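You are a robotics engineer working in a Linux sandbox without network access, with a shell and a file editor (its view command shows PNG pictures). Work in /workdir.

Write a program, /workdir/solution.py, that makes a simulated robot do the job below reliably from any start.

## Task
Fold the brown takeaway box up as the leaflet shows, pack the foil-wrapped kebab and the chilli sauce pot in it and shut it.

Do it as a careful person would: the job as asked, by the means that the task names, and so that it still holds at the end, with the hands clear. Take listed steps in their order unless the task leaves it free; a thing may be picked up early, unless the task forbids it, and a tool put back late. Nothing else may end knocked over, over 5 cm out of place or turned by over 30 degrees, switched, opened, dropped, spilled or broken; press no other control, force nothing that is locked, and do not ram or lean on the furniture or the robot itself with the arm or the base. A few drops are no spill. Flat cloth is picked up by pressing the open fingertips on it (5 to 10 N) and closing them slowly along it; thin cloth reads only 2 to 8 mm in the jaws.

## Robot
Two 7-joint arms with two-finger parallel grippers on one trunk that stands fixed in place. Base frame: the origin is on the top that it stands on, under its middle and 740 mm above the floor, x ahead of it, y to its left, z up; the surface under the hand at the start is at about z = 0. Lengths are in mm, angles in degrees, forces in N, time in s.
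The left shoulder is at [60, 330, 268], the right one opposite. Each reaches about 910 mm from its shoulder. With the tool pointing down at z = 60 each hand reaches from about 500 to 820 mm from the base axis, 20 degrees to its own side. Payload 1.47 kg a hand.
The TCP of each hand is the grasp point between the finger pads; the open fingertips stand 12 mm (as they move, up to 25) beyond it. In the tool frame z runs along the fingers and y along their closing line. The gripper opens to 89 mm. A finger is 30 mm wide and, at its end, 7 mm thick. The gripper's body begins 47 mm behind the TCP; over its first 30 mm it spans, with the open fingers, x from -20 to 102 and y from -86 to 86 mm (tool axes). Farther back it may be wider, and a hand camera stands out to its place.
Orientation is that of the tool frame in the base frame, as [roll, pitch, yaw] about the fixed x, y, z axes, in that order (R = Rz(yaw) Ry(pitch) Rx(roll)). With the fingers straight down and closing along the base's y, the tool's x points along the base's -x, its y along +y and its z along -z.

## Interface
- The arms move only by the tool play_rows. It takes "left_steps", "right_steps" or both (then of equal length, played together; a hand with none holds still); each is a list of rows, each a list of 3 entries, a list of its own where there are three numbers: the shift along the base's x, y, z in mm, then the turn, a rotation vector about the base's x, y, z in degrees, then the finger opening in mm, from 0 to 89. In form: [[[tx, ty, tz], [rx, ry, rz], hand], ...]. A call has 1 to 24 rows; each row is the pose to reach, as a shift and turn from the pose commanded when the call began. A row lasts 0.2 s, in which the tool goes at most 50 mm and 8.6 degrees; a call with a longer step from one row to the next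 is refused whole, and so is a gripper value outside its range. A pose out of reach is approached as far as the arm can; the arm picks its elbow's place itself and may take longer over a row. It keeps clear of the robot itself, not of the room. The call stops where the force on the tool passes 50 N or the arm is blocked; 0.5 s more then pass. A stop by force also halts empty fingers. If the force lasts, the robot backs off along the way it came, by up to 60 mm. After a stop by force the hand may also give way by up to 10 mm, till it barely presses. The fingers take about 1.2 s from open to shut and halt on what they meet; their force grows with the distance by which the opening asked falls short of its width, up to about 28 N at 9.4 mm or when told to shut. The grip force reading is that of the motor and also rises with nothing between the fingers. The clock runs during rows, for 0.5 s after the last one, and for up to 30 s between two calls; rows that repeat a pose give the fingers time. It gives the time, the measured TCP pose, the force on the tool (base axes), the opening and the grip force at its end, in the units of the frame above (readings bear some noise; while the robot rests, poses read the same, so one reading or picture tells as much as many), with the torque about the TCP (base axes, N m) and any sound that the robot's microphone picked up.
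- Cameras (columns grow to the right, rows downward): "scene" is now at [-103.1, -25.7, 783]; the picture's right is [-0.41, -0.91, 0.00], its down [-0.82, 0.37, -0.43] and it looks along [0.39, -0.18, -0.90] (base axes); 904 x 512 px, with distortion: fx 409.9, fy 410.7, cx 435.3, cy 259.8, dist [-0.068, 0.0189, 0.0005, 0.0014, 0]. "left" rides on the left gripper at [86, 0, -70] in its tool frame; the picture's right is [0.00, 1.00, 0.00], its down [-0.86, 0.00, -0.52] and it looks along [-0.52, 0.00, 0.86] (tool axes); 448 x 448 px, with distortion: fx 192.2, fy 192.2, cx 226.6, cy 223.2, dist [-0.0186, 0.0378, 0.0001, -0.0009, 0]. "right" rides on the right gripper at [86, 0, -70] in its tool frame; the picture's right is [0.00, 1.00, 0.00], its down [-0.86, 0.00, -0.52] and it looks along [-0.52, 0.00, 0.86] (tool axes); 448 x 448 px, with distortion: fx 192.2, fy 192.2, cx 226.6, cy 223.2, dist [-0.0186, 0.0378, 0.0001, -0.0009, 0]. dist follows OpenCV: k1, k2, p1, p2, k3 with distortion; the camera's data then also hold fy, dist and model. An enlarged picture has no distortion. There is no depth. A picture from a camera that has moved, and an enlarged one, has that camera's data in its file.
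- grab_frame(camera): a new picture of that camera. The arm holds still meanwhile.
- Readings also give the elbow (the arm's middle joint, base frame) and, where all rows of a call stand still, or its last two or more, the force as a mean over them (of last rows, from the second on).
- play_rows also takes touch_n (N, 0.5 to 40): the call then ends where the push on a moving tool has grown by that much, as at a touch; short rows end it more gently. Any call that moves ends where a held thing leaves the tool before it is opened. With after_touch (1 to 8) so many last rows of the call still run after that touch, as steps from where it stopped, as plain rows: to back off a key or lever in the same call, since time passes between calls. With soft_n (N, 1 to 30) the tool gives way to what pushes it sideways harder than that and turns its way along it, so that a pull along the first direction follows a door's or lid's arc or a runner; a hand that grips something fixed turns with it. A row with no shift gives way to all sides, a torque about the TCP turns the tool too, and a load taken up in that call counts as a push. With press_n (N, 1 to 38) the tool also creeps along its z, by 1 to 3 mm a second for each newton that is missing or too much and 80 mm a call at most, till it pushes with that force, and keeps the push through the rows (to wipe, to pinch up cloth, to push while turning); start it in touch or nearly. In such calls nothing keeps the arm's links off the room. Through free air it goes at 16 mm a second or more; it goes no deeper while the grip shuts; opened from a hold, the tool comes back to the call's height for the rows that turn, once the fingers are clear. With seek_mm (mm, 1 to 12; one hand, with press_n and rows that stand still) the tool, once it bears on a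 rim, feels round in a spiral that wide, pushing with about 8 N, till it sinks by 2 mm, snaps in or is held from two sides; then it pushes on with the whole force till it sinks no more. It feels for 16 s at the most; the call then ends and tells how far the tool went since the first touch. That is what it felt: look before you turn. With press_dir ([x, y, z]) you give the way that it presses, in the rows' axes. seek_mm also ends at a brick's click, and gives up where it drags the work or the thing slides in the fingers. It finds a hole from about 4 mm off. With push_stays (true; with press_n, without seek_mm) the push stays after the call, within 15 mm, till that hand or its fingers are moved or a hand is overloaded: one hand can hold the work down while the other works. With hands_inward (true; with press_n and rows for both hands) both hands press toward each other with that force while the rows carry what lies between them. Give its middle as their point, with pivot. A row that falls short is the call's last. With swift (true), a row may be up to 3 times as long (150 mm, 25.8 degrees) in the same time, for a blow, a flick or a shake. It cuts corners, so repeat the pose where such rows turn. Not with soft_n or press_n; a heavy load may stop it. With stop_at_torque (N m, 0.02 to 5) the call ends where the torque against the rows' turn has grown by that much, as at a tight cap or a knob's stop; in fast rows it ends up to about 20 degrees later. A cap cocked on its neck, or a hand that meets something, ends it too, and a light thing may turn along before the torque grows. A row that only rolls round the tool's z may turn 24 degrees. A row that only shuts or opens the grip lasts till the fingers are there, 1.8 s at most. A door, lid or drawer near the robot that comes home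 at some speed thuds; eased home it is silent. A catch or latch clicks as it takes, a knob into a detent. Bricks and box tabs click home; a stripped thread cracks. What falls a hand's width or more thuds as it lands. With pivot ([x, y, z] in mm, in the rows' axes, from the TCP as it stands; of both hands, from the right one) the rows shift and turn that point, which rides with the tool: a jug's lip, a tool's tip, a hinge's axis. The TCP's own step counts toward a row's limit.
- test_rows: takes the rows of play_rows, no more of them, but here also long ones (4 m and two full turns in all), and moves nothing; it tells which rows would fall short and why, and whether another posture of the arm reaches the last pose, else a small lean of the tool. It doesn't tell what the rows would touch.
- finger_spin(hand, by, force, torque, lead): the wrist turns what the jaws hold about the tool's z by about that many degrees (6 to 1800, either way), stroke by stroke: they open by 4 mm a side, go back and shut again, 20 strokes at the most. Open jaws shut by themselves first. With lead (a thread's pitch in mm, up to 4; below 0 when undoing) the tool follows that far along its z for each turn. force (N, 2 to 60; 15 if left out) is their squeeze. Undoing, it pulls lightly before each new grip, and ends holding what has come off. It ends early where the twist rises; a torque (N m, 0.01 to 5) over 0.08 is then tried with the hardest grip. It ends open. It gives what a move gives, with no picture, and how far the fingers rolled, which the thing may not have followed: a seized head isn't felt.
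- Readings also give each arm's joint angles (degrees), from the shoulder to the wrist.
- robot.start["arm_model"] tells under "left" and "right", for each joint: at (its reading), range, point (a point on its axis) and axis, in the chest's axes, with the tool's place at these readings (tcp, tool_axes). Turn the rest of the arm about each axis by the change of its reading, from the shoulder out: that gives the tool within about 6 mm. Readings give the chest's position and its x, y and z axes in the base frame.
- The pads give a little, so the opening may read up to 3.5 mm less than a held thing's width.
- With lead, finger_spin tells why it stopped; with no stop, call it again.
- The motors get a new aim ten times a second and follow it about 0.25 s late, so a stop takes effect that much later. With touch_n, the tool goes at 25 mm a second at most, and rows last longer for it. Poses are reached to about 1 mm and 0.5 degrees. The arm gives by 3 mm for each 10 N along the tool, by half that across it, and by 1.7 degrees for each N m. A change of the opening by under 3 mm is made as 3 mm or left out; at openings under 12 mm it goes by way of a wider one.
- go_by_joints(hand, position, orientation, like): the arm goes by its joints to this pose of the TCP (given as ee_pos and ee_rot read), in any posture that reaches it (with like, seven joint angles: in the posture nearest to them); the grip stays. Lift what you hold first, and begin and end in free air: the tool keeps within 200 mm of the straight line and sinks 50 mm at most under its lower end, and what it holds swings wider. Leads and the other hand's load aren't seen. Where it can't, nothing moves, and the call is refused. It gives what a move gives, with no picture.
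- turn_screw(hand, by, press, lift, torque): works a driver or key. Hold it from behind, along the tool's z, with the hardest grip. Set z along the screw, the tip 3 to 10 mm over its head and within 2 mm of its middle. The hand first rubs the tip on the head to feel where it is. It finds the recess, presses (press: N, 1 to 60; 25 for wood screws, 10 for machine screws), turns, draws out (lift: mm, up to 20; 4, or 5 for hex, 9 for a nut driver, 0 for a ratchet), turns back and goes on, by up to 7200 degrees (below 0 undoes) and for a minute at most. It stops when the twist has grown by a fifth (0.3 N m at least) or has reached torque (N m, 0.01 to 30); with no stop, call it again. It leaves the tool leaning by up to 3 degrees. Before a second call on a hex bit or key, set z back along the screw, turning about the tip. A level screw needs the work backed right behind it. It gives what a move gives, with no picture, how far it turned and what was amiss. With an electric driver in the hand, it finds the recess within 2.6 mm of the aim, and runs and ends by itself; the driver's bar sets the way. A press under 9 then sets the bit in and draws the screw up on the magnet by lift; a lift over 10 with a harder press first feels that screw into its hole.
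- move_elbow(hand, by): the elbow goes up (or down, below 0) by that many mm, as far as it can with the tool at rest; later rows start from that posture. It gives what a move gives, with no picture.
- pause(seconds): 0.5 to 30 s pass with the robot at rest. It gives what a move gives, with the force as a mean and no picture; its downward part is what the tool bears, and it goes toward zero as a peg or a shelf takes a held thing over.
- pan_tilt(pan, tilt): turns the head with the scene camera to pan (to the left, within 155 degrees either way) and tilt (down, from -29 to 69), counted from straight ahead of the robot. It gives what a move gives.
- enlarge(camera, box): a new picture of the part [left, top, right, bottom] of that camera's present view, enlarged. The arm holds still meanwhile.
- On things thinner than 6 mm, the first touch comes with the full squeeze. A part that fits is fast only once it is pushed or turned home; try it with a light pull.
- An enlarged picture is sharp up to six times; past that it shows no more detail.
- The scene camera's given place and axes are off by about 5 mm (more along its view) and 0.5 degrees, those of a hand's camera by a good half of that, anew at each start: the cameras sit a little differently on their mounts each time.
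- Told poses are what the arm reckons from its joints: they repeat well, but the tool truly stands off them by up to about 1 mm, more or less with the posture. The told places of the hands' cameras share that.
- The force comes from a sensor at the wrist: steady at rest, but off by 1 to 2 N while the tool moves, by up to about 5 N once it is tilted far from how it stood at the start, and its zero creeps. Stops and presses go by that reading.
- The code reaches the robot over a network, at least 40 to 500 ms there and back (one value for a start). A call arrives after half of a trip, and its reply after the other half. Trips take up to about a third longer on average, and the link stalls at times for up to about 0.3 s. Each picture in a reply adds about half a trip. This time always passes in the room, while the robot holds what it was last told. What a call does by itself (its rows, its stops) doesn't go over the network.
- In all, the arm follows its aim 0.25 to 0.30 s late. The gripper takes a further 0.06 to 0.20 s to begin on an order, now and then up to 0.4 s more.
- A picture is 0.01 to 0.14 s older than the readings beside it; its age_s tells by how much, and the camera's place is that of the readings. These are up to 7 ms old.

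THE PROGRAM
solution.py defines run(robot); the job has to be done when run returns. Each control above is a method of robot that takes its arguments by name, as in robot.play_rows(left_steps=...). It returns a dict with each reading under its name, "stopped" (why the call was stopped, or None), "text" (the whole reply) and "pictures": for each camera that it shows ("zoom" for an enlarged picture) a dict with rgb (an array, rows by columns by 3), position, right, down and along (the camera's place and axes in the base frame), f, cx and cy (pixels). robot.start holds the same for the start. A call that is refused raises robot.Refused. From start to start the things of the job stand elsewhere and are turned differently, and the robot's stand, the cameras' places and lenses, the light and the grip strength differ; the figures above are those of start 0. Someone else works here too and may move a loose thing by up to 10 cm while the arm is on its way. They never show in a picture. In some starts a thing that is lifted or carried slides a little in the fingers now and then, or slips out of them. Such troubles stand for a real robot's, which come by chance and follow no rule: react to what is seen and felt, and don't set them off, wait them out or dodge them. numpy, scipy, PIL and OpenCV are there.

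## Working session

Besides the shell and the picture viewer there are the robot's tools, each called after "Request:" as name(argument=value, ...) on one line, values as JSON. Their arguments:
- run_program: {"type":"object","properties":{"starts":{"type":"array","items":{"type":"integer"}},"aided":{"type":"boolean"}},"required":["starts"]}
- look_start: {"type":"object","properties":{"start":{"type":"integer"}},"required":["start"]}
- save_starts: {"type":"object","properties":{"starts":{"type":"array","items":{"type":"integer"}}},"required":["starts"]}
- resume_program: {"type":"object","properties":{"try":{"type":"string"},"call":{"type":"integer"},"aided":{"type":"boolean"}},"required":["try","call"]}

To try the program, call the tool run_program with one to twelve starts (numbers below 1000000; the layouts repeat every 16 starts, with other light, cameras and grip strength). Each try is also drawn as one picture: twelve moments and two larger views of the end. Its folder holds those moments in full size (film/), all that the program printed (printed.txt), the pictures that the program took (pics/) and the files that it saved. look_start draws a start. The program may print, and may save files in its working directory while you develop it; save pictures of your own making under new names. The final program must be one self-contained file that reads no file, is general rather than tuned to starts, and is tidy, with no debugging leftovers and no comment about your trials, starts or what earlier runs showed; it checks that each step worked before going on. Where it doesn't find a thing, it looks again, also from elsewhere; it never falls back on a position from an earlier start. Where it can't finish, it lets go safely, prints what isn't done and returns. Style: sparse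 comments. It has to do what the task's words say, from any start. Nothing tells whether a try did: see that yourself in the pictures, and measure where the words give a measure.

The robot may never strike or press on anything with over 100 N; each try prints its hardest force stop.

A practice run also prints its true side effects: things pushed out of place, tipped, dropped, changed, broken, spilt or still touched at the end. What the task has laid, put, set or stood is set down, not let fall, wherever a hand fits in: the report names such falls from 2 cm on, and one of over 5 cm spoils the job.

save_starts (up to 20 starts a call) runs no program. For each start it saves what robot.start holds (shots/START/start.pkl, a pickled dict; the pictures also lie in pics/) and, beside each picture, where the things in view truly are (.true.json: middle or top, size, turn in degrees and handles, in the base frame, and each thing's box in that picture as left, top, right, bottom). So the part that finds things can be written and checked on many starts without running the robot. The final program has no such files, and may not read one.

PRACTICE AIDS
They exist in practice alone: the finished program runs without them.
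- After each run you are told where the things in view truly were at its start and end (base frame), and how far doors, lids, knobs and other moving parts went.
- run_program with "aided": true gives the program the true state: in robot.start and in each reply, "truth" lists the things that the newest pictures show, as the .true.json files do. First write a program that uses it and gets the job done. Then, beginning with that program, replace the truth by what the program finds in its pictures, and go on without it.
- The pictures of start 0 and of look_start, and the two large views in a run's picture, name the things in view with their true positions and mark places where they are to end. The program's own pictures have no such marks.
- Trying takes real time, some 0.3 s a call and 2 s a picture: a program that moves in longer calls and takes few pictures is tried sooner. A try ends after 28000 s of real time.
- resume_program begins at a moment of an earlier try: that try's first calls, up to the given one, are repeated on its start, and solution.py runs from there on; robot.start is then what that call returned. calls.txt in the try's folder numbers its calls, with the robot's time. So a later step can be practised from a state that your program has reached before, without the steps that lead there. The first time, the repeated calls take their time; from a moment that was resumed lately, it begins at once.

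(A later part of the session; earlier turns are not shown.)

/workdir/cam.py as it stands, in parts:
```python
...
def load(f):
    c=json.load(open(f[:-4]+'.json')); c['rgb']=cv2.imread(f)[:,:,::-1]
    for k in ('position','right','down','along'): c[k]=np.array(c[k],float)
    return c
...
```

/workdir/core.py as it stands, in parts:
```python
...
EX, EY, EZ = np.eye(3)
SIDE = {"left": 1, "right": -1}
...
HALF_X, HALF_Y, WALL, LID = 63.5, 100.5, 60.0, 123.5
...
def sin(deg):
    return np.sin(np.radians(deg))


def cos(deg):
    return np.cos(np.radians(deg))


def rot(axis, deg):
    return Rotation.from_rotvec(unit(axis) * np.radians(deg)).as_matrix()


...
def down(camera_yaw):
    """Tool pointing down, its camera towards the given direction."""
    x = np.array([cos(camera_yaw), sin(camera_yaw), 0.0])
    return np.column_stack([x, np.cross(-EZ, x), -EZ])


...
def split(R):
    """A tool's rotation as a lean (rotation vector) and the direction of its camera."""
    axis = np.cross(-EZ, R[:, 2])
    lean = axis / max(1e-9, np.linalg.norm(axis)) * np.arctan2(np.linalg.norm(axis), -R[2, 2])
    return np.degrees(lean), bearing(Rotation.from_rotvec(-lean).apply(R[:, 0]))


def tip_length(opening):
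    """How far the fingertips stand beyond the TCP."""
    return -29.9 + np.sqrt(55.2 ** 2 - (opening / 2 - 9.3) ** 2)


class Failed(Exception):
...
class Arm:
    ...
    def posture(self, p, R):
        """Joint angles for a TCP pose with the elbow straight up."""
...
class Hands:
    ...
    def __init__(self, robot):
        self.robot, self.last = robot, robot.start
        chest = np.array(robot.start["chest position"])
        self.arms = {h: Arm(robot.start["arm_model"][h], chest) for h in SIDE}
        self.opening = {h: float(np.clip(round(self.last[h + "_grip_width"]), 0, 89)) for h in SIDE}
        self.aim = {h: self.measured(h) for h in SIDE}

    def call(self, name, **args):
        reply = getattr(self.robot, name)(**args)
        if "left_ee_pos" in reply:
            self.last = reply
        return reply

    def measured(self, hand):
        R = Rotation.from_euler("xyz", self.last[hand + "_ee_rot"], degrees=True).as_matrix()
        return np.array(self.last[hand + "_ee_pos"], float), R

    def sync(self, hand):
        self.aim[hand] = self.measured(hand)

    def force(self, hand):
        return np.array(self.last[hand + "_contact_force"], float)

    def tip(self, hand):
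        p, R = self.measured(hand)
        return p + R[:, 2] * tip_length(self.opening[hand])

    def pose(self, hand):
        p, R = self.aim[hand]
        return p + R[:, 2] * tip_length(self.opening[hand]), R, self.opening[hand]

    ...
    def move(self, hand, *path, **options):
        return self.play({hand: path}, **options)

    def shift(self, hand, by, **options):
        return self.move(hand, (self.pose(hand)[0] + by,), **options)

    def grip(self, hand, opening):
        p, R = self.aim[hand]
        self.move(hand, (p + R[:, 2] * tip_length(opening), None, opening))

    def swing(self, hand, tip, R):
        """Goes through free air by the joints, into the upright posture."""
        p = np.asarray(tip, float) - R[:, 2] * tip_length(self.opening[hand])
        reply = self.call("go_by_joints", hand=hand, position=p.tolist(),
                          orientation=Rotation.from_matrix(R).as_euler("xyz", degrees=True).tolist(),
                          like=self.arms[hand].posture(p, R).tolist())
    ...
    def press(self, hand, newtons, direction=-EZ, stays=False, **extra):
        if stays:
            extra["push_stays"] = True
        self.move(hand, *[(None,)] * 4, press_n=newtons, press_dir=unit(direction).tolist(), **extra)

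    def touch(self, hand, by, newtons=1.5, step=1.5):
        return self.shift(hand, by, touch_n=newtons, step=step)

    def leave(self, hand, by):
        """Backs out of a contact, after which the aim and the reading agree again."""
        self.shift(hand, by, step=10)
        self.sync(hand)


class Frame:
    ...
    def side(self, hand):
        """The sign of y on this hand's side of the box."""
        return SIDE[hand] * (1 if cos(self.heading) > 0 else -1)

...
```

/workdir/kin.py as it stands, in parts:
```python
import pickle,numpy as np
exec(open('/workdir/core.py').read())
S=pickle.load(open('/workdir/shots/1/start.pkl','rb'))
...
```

```bash
cd /workdir && cp steps.py tmp/steps_v2.py && cp vision.py tmp/vision_v1.py && cat > steps.py <<'EOF'


def rest(b, hand, out=0):
    tip = np.array([360 + out, SIDE[hand] * 345, 300])
    if np.linalg.norm(b.pose(hand)[0] - tip) > 20:
        b.swing(hand, tip, down(0))


def pinch(b, hand, what):
    b.move(hand, (None, None, min(20, b.opening[hand])), (None, None, 0), *[(None,)] * 4, step=5)
    if not b.grips(hand):
        raise Failed(f"the fingers missed the {what}")


def hold(b, hand, point, newtons, **options):
    b.move(hand, (point + EZ * 10,))
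    if not b.touch(hand, -EZ * 20, 3, 2):
        raise Failed("there was nothing to hold down")
    b.press(hand, newtons, stays=True, **options)


def release(b, hand, height):
    b.leave(hand, EZ * 15)
    b.shift(hand, EZ * (height - b.pose(hand)[0][2]))


def catch_edge(b, hand, start, inward):
    """Lifts the flat front wall a little, by the friction of a finger on its edge. Gives the place of that finger."""
    for push in (7, 9, 11):
        b.move(hand, (start + EZ * 30,), (start + EZ * 9,))
        b.touch(hand, -EZ * 15, 2, 1)
        idle = b.force(hand)
        if not b.touch(hand, inward * 18, 4, 1):
            break
        b.press(hand, push, inward)
        p = b.pose(hand)[0]
        b.move(hand, *[(p + inward * (1 + WALL - np.sqrt(WALL ** 2 - z * z)) + EZ * z,) for z in range(2, 13, 2)])
        if (idle - b.force(hand)) @ inward > 2.5:
            return p
    raise Failed("the front wall could not be lifted")


def wall_pad(f, s, hinge, radius, angle, lean, opening):
    """The outer finger on the outside of the leaning front wall."""
    at = hinge + [radius * cos(angle) - opening / 2 * cos(lean), 0, radius * sin(angle) + opening / 2 * sin(lean)]
    return f.at(*at), f.tool(s * 90, lean), opening


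def lift_front(b, f, hand):
    s = SIDE[hand]
    hinge = f.local(catch_edge(b, hand, f.at(139, s * 35, 0), -f.R[:, 0])) - [7 + WALL, 0, 0]
    b.move(hand, *[(f.at(*(hinge + [7 + (WALL - 1) * cos(a), 0, (WALL - 1) * sin(a)])),) for a in range(16, 49, 4)], step=8)
    b.move(hand, wall_pad(f, s, hinge, 80, 35, 2.5, 0), wall_pad(f, s, hinge, 85, 22, 10, 0))
    b.sync(hand)
    return hinge


def scoop_front(b, f, hand, hinge):
    s = SIDE[hand]
    b.move(hand, *[wall_pad(f, s, hinge, r, a, 20, 55) for r, a in ((80, 22), (70, 4))])
    b.move(hand, *[wall_pad(f, s, hinge, r, a, 20, 55) for r, a in ((56, 6), (50, 15), (47, 30), (44, 45))], step=5)
    b.move(hand, *[wall_pad(f, s, hinge, r, a, 20, opening) for r, a, opening in ((40, 60, 35), (35, 67, 14), (35, 70, 0))], step=5)
    pinch(b, hand, "front wall")


def carry(b, hand, f, frames):
    p, R, _ = b.pose(hand)
    local, tool = f.local(p), f.R.T @ R
    b.move(hand, *[(g.at(*local), g.R @ tool) for g in frames], step=15, turn=5, loaded=True)


def hold_flap(b, f, hand):
    t = f.side(hand)
    b.swing(hand, f.at(0, t * 203, 110), f.tool(t * 90, 0, t * 14), 88)
    hold(b, hand, f.at(0, t * 203, 0), 26, soft_n=2)


def wall_pose(f, side, y, radius, angle, lean, reach=0.0, lean_y=0.0):
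    """The finger's leading corner on the outside of the front (side 1) or back wall."""
    corner = f.at(side * (HALF_X + radius * cos(angle) + sin(angle)), y, 1 + radius * sin(angle) - cos(angle))
    R = f.R @ rot(EY, side * lean) @ rot(EX, -lean_y) @ down(180)
    return corner - side * 15 * R[:, 0] + reach * R[:, 2], R, 0


def crease_front(b, f, hand):
    y = -f.side(hand) * 45
    b.move(hand, (None, None, 30), (None,), (None,))
    p = b.pose(hand)[0]
    b.move(hand, (p + f.R @ [22, 0, 0], None, 50), (p + f.R @ [35, 0, 60],))
    start = wall_pose(f, 1, y, 68, 22, 12)
    b.move(hand, (start[0] + EZ * 90, start[1], 0), start)
    b.move(hand, *[wall_pose(f, 1, y, 50, a, 12) for a in (35, 50, 65, 80, 95)],
           *[wall_pose(f, 1, y, 50, a, 12 - (a - 95) * 0.2) for a in (110, 120, 130, 140)], step=10)
    b.move(hand, wall_pose(f, 1, y, 50, 153, 2), step=3)
    b.call("pause", seconds=14)
    b.move(hand, *[wall_pose(f, 1, y, 50, a, 5) for a in range(140, 60, -10)], step=10)
    b.shift(hand, EZ * 70)


def raise_back(b, f, hand):
    """Lifts the lid, and the back wall with it, by the tuck flap that overhangs the table."""
    lean_y = f.side(hand) * 20
    start = wall_pose(f, -1, 0, 250, 0, 12, 22, lean_y)
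    b.move(hand, (f.at(-200, 0, 120), start[1], 0), (start[0] + EZ * 70,), start)
    if not b.touch(hand, f.R[:, 0] * 22, 1.5, 1.5):
        raise Failed("the finger did not meet the tuck flap")
    radius = -f.local(b.tip(hand) - 22 * start[1][:, 2] - 15 * start[1][:, 0])[0] - HALF_X
    b.move(hand, *[wall_pose(f, -1, 0, radius - 0.5 - min(a, 40) / 10, a, 12 + a / 3, 22, lean_y * (1 - a / 90))
                   for a in range(3, 91, 3)], step=15)


def crease_back(b, f, hand):
    t = f.side(hand)

    def pushed(angle):
        return wall_pose(f, -1, -t * 45, 50, angle, min(52, 42 - (angle - 92) * 0.55))

    b.move(hand, pushed(92), step=15)
    b.move(hand, *map(pushed, (100, 110, 120, 130, 140, 146, 150, 153, 156)), step=8)
    b.call("pause", seconds=14)
    b.move(hand, *map(pushed, range(140, 60, -10)), step=10)
    b.move(hand, (f.at(-130, t * 20, 60),), (f.at(-150, t * 240, 120),))


def take_front(b, f, hand):
    t = f.side(hand)
    b.swing(hand, f.at(30, t * 200, 150), f.tool(t * 90), 50)
    b.move(hand, (f.at(68, t * 70, 100),), (f.at(68, t * 70, 36),))
    b.move(hand, (f.at(HALF_X, t * 70, 36), None, 20), step=5)
    pinch(b, hand, "front wall")


def drop_front(b, f, hand):
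    b.move(hand, (None, None, 40), (None,), (None,))
    b.move(hand, (b.pose(hand)[0] + EZ * 70,), (f.at(30, f.side(hand) * 200, 150),))


def ear_pose(f, side, t, angle, radius, z, R):
    """The fingertips on the outside of the ear of the front (side 1) or back wall, at the box's end t."""
    normal = f.R @ [side * cos(angle), t * sin(angle), 0]
    gap = 1 + 15 * abs(normal @ R[:, 0]) + 7 * abs(normal @ R[:, 1])
    return f.at(side * (HALF_X - radius * sin(angle)), t * (98.5 + radius * cos(angle)), z) + gap * normal, R, 0


def fold_ears(b, f, hand):
    t = f.side(hand)

    def back(angle):
        return ear_pose(f, -1, t, angle, 46, 15, f.tool(t * np.interp(angle, (-10, 110), (140, 25)),
                        np.interp(angle, (0, 90), (-4, 8)), t * np.interp(angle, (60, 150), (28, 12))))

    def front(angle, radius=44, z=13):
        return ear_pose(f, 1, t, angle, radius, z, f.tool(180 + t * np.clip(angle, 0, 130)))

    b.swing(hand, f.at(-30, t * 235, 130), f.tool(t * 120, 0, t * 20), 0)
    b.move(hand, (f.at(-100, t * 205, 40), back(-30)[1]), back(-30))
    b.move(hand, *map(back, range(-15, 151, 15)), back(156), step=10)
    b.call("pause", seconds=12)
    b.move(hand, *map(back, (135, 110, 80)), (f.at(10, t * 140, 30),), (f.at(85, t * 150, 85), f.tool(t * 90)), step=15)
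    b.move(hand, front(-30, 44, 85), front(-30))
    b.move(hand, *map(front, range(-15, 151, 15)), step=10)
    b.call("pause", seconds=12)
    b.move(hand, *map(front, (125, 100, 70)), front(60, 60, 90), (f.at(10, t * 210, 140),), step=15)


def roll_side(b, f, hand):
    """Raises a side wall from beyond the table's edge and rolls its inner wall over the ears."""
    t = f.side(hand)

    def inner_finger(x, y, z, lean, opening):
        return f.at(x, t * (y + opening / 2 * cos(lean)), z - opening / 2 * sin(lean)), f.tool(180, 8, t * lean), opening

    def under(angle, radius=121, lean=28):
        y, z = 101 + radius * cos(angle), 1 + radius * sin(angle)
        return inner_finger(np.interp(angle, (3, 25), (-25, 38)), y + 13 * cos(lean) - 20 * sin(lean),
                            z - 13 * sin(lean) - 20 * cos(lean), lean, 0)

    def over(angle):
        lean = np.interp(angle, (90, 160), (25, 0))
        gap = 1 + max(0, 8.5 * cos(angle + lean))
        y, z = 99 - 42 * sin(angle) + gap * cos(angle), 62 + 42 * cos(angle) + gap * sin(angle)
        return inner_finger(38, y, z, lean, (102.5 - y) / cos(lean) if angle >= 90 else 50)

    start = under(0, 140)
    b.swing(hand, start[0] + EZ * 150, start[1], 0)
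    b.move(hand, (start[0] + EZ * 50,), start)
    b.move(hand, *map(under, range(0, 91, 5)), step=12)
    b.move(hand, *map(over, (0, 10, 20, 35, 50, 65, 80, *range(90, 161, 10))), step=8)
    b.move(hand, (f.at(38, t * 98.5, 22), None, 0), *[(None,)] * 4)
    doubled = b.width(hand) > 3.5
    b.move(hand, (None, None, 40), (None,), (None,))
    b.move(hand, (f.at(45, t * 98.5, 80),), (f.at(45, t * 98.5, 80), f.tool(t * 90), 0))
    return doubled


def press_side(b, f, hand, x, newtons):
    b.move(hand, (f.at(x, f.side(hand) * 98, 72),))
    b.touch(hand, -EZ * 15, 3, 1)
    b.press(hand, newtons)
    b.leave(hand, EZ * 22)


def lid_point(f, y, lid, fold=0.0, along=0.0):
    """A point of the tuck flap, with the lid raised by so many degrees."""
    return f.at(-HALF_X + LID * cos(lid) + along * cos(lid - fold), y, WALL + 1 + LID * sin(lid) + along * sin(lid - fold))


def take_tuck(b, f, hand, camera=90):
    t = f.side(hand)
    at = lid_point(f, t * 58, 91, 0, 30)
    b.swing(hand, f.at(-66, t * 200, 280), f.tool(t * camera), 60)
    b.move(hand, (at + EZ * 50,), (at,))
    pinch(b, hand, "tuck flap")


def drop_tuck(b, f, hand):
    b.move(hand, (None, None, 40), (None,), (None,))
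    p, R, _ = b.pose(hand)
    b.move(hand, (p - 45 * R[:, 2],), (f.at(-66, f.side(hand) * 200, 280), down(split(R)[1])))


def fold_wing(b, f, hand):
    t = f.side(hand)

    def wing(angle):
        R = f.tool(t * np.interp(angle, (-10, 110), (125, 52)), np.interp(angle, (0, 110), (0, 14)), t * 17)
        p, *others = ear_pose(f, -1, t, angle, 40, 150, R)
        return p + f.R @ [-2, -t * 5.5, 0], *others

    b.swing(hand, f.at(-95, t * 200, 230), wing(-30)[1], 0)
    b.move(hand, (f.at(-105, t * 185, 200),), wing(-30))
    b.move(hand, *map(wing, range(-15, 151, 15)), wing(158), step=10)
    b.call("pause", seconds=12)
    b.move(hand, *map(wing, (135, 110, 75)), (f.at(-30, t * 180, 200),), step=15)


def pin_box(b, f, hand):
    t = f.side(hand)
    b.swing(hand, f.at(20, t * 180, 150), f.tool(t * 90, 0, t * 20), 0)
    hold(b, hand, f.at(35, t * 111, 59), 12, soft_n=2)


def crease_tuck(b, f, hand):
    t = f.side(hand)

    def held(lid, fold):
        return lid_point(f, t * 58, lid, fold, 30), f.tool(-t * 90, 90 - lid + fold)

    b.move(hand, *[held(91 + 30 * k, 93 * k) for k in np.linspace(0, 1, 13)[1:]], step=10)
    b.call("pause", seconds=12)
    b.move(hand, *[held(121 - 31 * k, 93 - 41 * k) for k in np.linspace(0, 1, 7)[1:]], step=10)


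def shut_lid(b, f, hand):
    """Leads the lid down with one finger while the other bends the tuck flap in. Gives the lid's height."""
    t = f.side(hand)
    y, R = t * 25, f.tool(t * 90)

    def straddle(lid, depth, front=None):
        rear = (depth * cos(lid) + 1) / sin(lid)
        front = 88 - rear if front is None else front
        return lid_point(f, y, lid) + f.R @ [(front - rear) / 2, 0, -depth], R, front + rear

    def bent(lid, angle, radius):
        return straddle(lid, radius * sin(angle - lid), radius * cos(angle - lid) + 1)

    b.swing(hand, f.at(-66, t * 200, 280), R, 88)
    b.move(hand, (straddle(104, 15)[0] + EZ * 80,), straddle(104, 15), step=20)
    b.move(hand, *[straddle(lid, 15) for lid in range(96, 47, -8)], step=10)
    b.move(hand, straddle(40, 9), straddle(40, 7, 44), step=8)
    b.move(hand, bent(40, 62, 43), bent(40, 75, 41), bent(39, 90, 38), bent(37, 102, 35), bent(33, 109, 32), step=6)
    b.move(hand, bent(28, 110, 30), bent(24, 110, 28), bent(20, 108, 25), bent(16, 104, 20), step=4)
    half = b.opening[hand] / 2
    b.move(hand, *[(f.at(x + half, y, z),) for x, z in ((5, 74), (25, 71), (42, 68))], step=6)
    b.touch(hand, -EZ * 15, 5, 1)
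    b.call("pause", seconds=12)
    height = b.tip(hand)[2]
    b.leave(hand, EZ * 60)
    return height
EOF
python3 - <<'EOF'
import re
s=open('/workdir/core.py').read()
s=s.replace('''    def grip(self, hand, opening):
        p, R = self.aim[hand]
        self.move(hand, (p + R[:, 2] * tip_length(opening), None, opening))

    def swing(self, hand, tip, R):
        """Goes through free air by the joints, into the upright posture."""
''','''    def grip(self, hand, opening):
        p, R = self.aim[hand]
        self.move(hand, (p + R[:, 2] * tip_length(opening), None, opening))

    def swing(self, hand, tip, R, opening=None):
        """Goes through free air by the joints, into the upright posture."""
        if opening not in (None, self.opening[hand]):
            self.grip(hand, opening)
''')
s=s.replace('''    def tip(self, hand):''','''    def width(self, hand):
        return self.last[hand + "_grip_width"]

    def grips(self, hand):
        return self.opening[hand] < 60 and self.width(hand) > self.opening[hand] + (0.8 if self.opening[hand] else 0.3)

    def tip(self, hand):''')
s=s.replace('''        self.aim = {h: self.measured(h) for h in SIDE}
''','''        self.aim = {h: self.measured(h) for h in SIDE}
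        self.clicks = 0
''')
s=s.replace('''            self.last = reply
        return reply''','''            self.last = reply
        self.clicks += sum(line.count("click") for line in reply["text"].splitlines() if line.startswith("heard"))
        return reply''')
open('/workdir/core.py','w').write(s)
EOF
grep -h -n "heard" runs/037_start1/printed.txt; grep -h "took" -A0 runs/03*/printed.txt | head -3; python3 - <<'EOF'
import pickle
S=pickle.load(open('/workdir/shots/1/start.pkl','rb')); print([k for k in S]); print(S['text'] if 'text' in S else '')
EOF
cat runs/037_start1/printed.txt | head -30
```

```text
6:   [18] heard: click, click
#23 took box 293.6 9.0 -179.8  | back=89 front=90 Lbackear=-10 Lfrontear=-11 Rbackear=-10 Rfrontear=-11 | l tip[64.0, -62.0, 36.0] f[0.4, -0.1, 0.1]
--
#40 took box 345.4 20.0 -179.8 z2 tilt0 | back=66 front=90 Lbackear=-10 Lfrontear=-11 Rbackear=89 Rfrontear=90 | r tip[63.8, 62.1, 35.9] f[1.1, 1.1, 0.1]
['stopped', 'text', 'time_s', 'left_ee_pos', 'left_ee_rot', 'left_contact_force', 'left_wrist_torque', 'left_grip_width', 'left_finger_force', 'left_joint angles', 'left_elbow', 'right_ee_pos', 'right_ee_rot', 'right_contact_force', 'right_wrist_torque', 'right_grip_width', 'right_finger_force', 'right_joint angles', 'right_elbow', 'chest position', 'chest axes', 'head pan, tilt', 'pictures', 'arm_model']
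time_s: 0.0
left_ee_pos: [67.0, 623.5, 317.3]
left_ee_rot: [-179.8, 0.3, -180.0]
left_contact_force: [0.0, 0.0, 0.0]
left_wrist_torque: [0.0, 0.0, 0.0]
left_grip_width: 88.9
left_finger_force: 0.1
left_joint angles: [-83.7, -36.5, -3.8, 134.3, -2.0, 82.3, 93.6]
left_elbow: [42.0, 199.1, 535.1]
right_ee_pos: [385.5, 68.5, 335.9]
right_ee_rot: [180.0, 0.0, 180.0]
right_contact_force: [0.0, 0.0, 0.0]
right_wrist_torque: [0.0, 0.0, 0.0]
right_grip_width: 88.9
right_finger_force: 0.0
right_joint angles: [46.3, 7.2, 4.9, 90.5, -0.6, 82.3, -128.8]
right_elbow: [118.0, -263.0, 552.1]
chest position: [0.0, 0.0, 268.1]
chest axes: [[1.0, -0.0002, 0.0], [0.0002, 1.0, 0.0], [0.0, 0.0, 1.0]]
head pan, tilt: [19.8, 63.1]
#4 took box 345.2 0.0 -180.0  | back=87 front=90 Lbackear=90 Lfrontear=90 Linner=91 Louter=90 Lwalltop=89 Rbackear=91 Rfrontear=89 | l tip[63.9, -69.6, 35.6] f[-0.5, -0.2, 0.2]
#12 upright box 344.8 29.8 -165.2  | back=87 front=90 Rbackear=91 Rfrontear=90 Rinner=6 Router=88 Rwalltop=7 | r tip[37.6, 103.0, 98.6] f[-0.1, 0.5, -0.3]
#14 rolled box 344.8 29.6 -165.0  | back=87 front=90 Rbackear=90 Rfrontear=90 Rinner=58 Router=90 Rwalltop=103 | r tip[37.7, 92.8, 23.2] f[0.4, -1.1, 0.3]
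#15 shut box 345.0 30.4 -165.0  | back=87 front=90 Rbackear=90 Rfrontear=90 Rinner=108 Router=90 Rwalltop=73 | r tip[37.5, 99.1, 23.9] f[0.4, 0.6, 4.9]
6.4 28.0
   [18] heard: click, click
#19 pressed box 345.1 30.3 -165.1  | front=90 Rbackear=90 Rfrontear=90 Rinner=90 Router=90 Rwalltop=89 | r tip[9.7, 97.8, 61.4] f[5.0, 0.9, 11.0]
#25 box box 300.3 -0.0 -180.1  | back=89 front=90 Lwalltop=89 Rbackear=90 Rfrontear=90 Rinner=90 Router=90 Rwalltop=89
grip 39.2 7.7
lifted 39.2 8.2 [ 0.2 -0.1 -1.4]
   q right [-3.4, -44.1, 1.5, 170.2, 1.2, 53.9, 86.9]
True -0.910015842402724
   q right [52.1, 9.3, 4.3, 144.3, -1.8, 26.5, -32.1]
grip 46.4 7.6
lifted 46.4 8.0 [ 0.7  0.2 -0.2]
   q left [-40.9, -35.6, -2.3, 163.3, -1.2, 64.2, 1.1]
   [55] the left wrist leant on something, up to 7 N
True -3.3943838419766124
   q left [31.9, 12.1, 19.5, 142.8, -38.0, 22.1, -94.7]
   [56] the left wrist leant on something, up to 8 N
   [57] the left wrist leant on something, up to 7 N
{'name': 'chilli sauce pot', 'centre': [328.0, -1.0, 14.0], 'size': [47.0, 47.0, 28.0], 'yaw': 42.0, 'tilt': 0, 'foot_top_z': [0.0, 28.0]} {'name': 'foil-wrapped kebab', 'centre': [279.0, 1.0, 15.0], 'size': [140.0, 40.0, 30.0], 'yaw': 90.0, 'tilt': 0, 'foot_top_z': [0.0, 30.0]}
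#61 end box 136.9 129.3 -156.2  | back=90 Lfrontear=90 Linner=91 Louter=90 Lwalltop=89 lid=7 Rbackear=90 Rinner=90 Rwalltop=89
```

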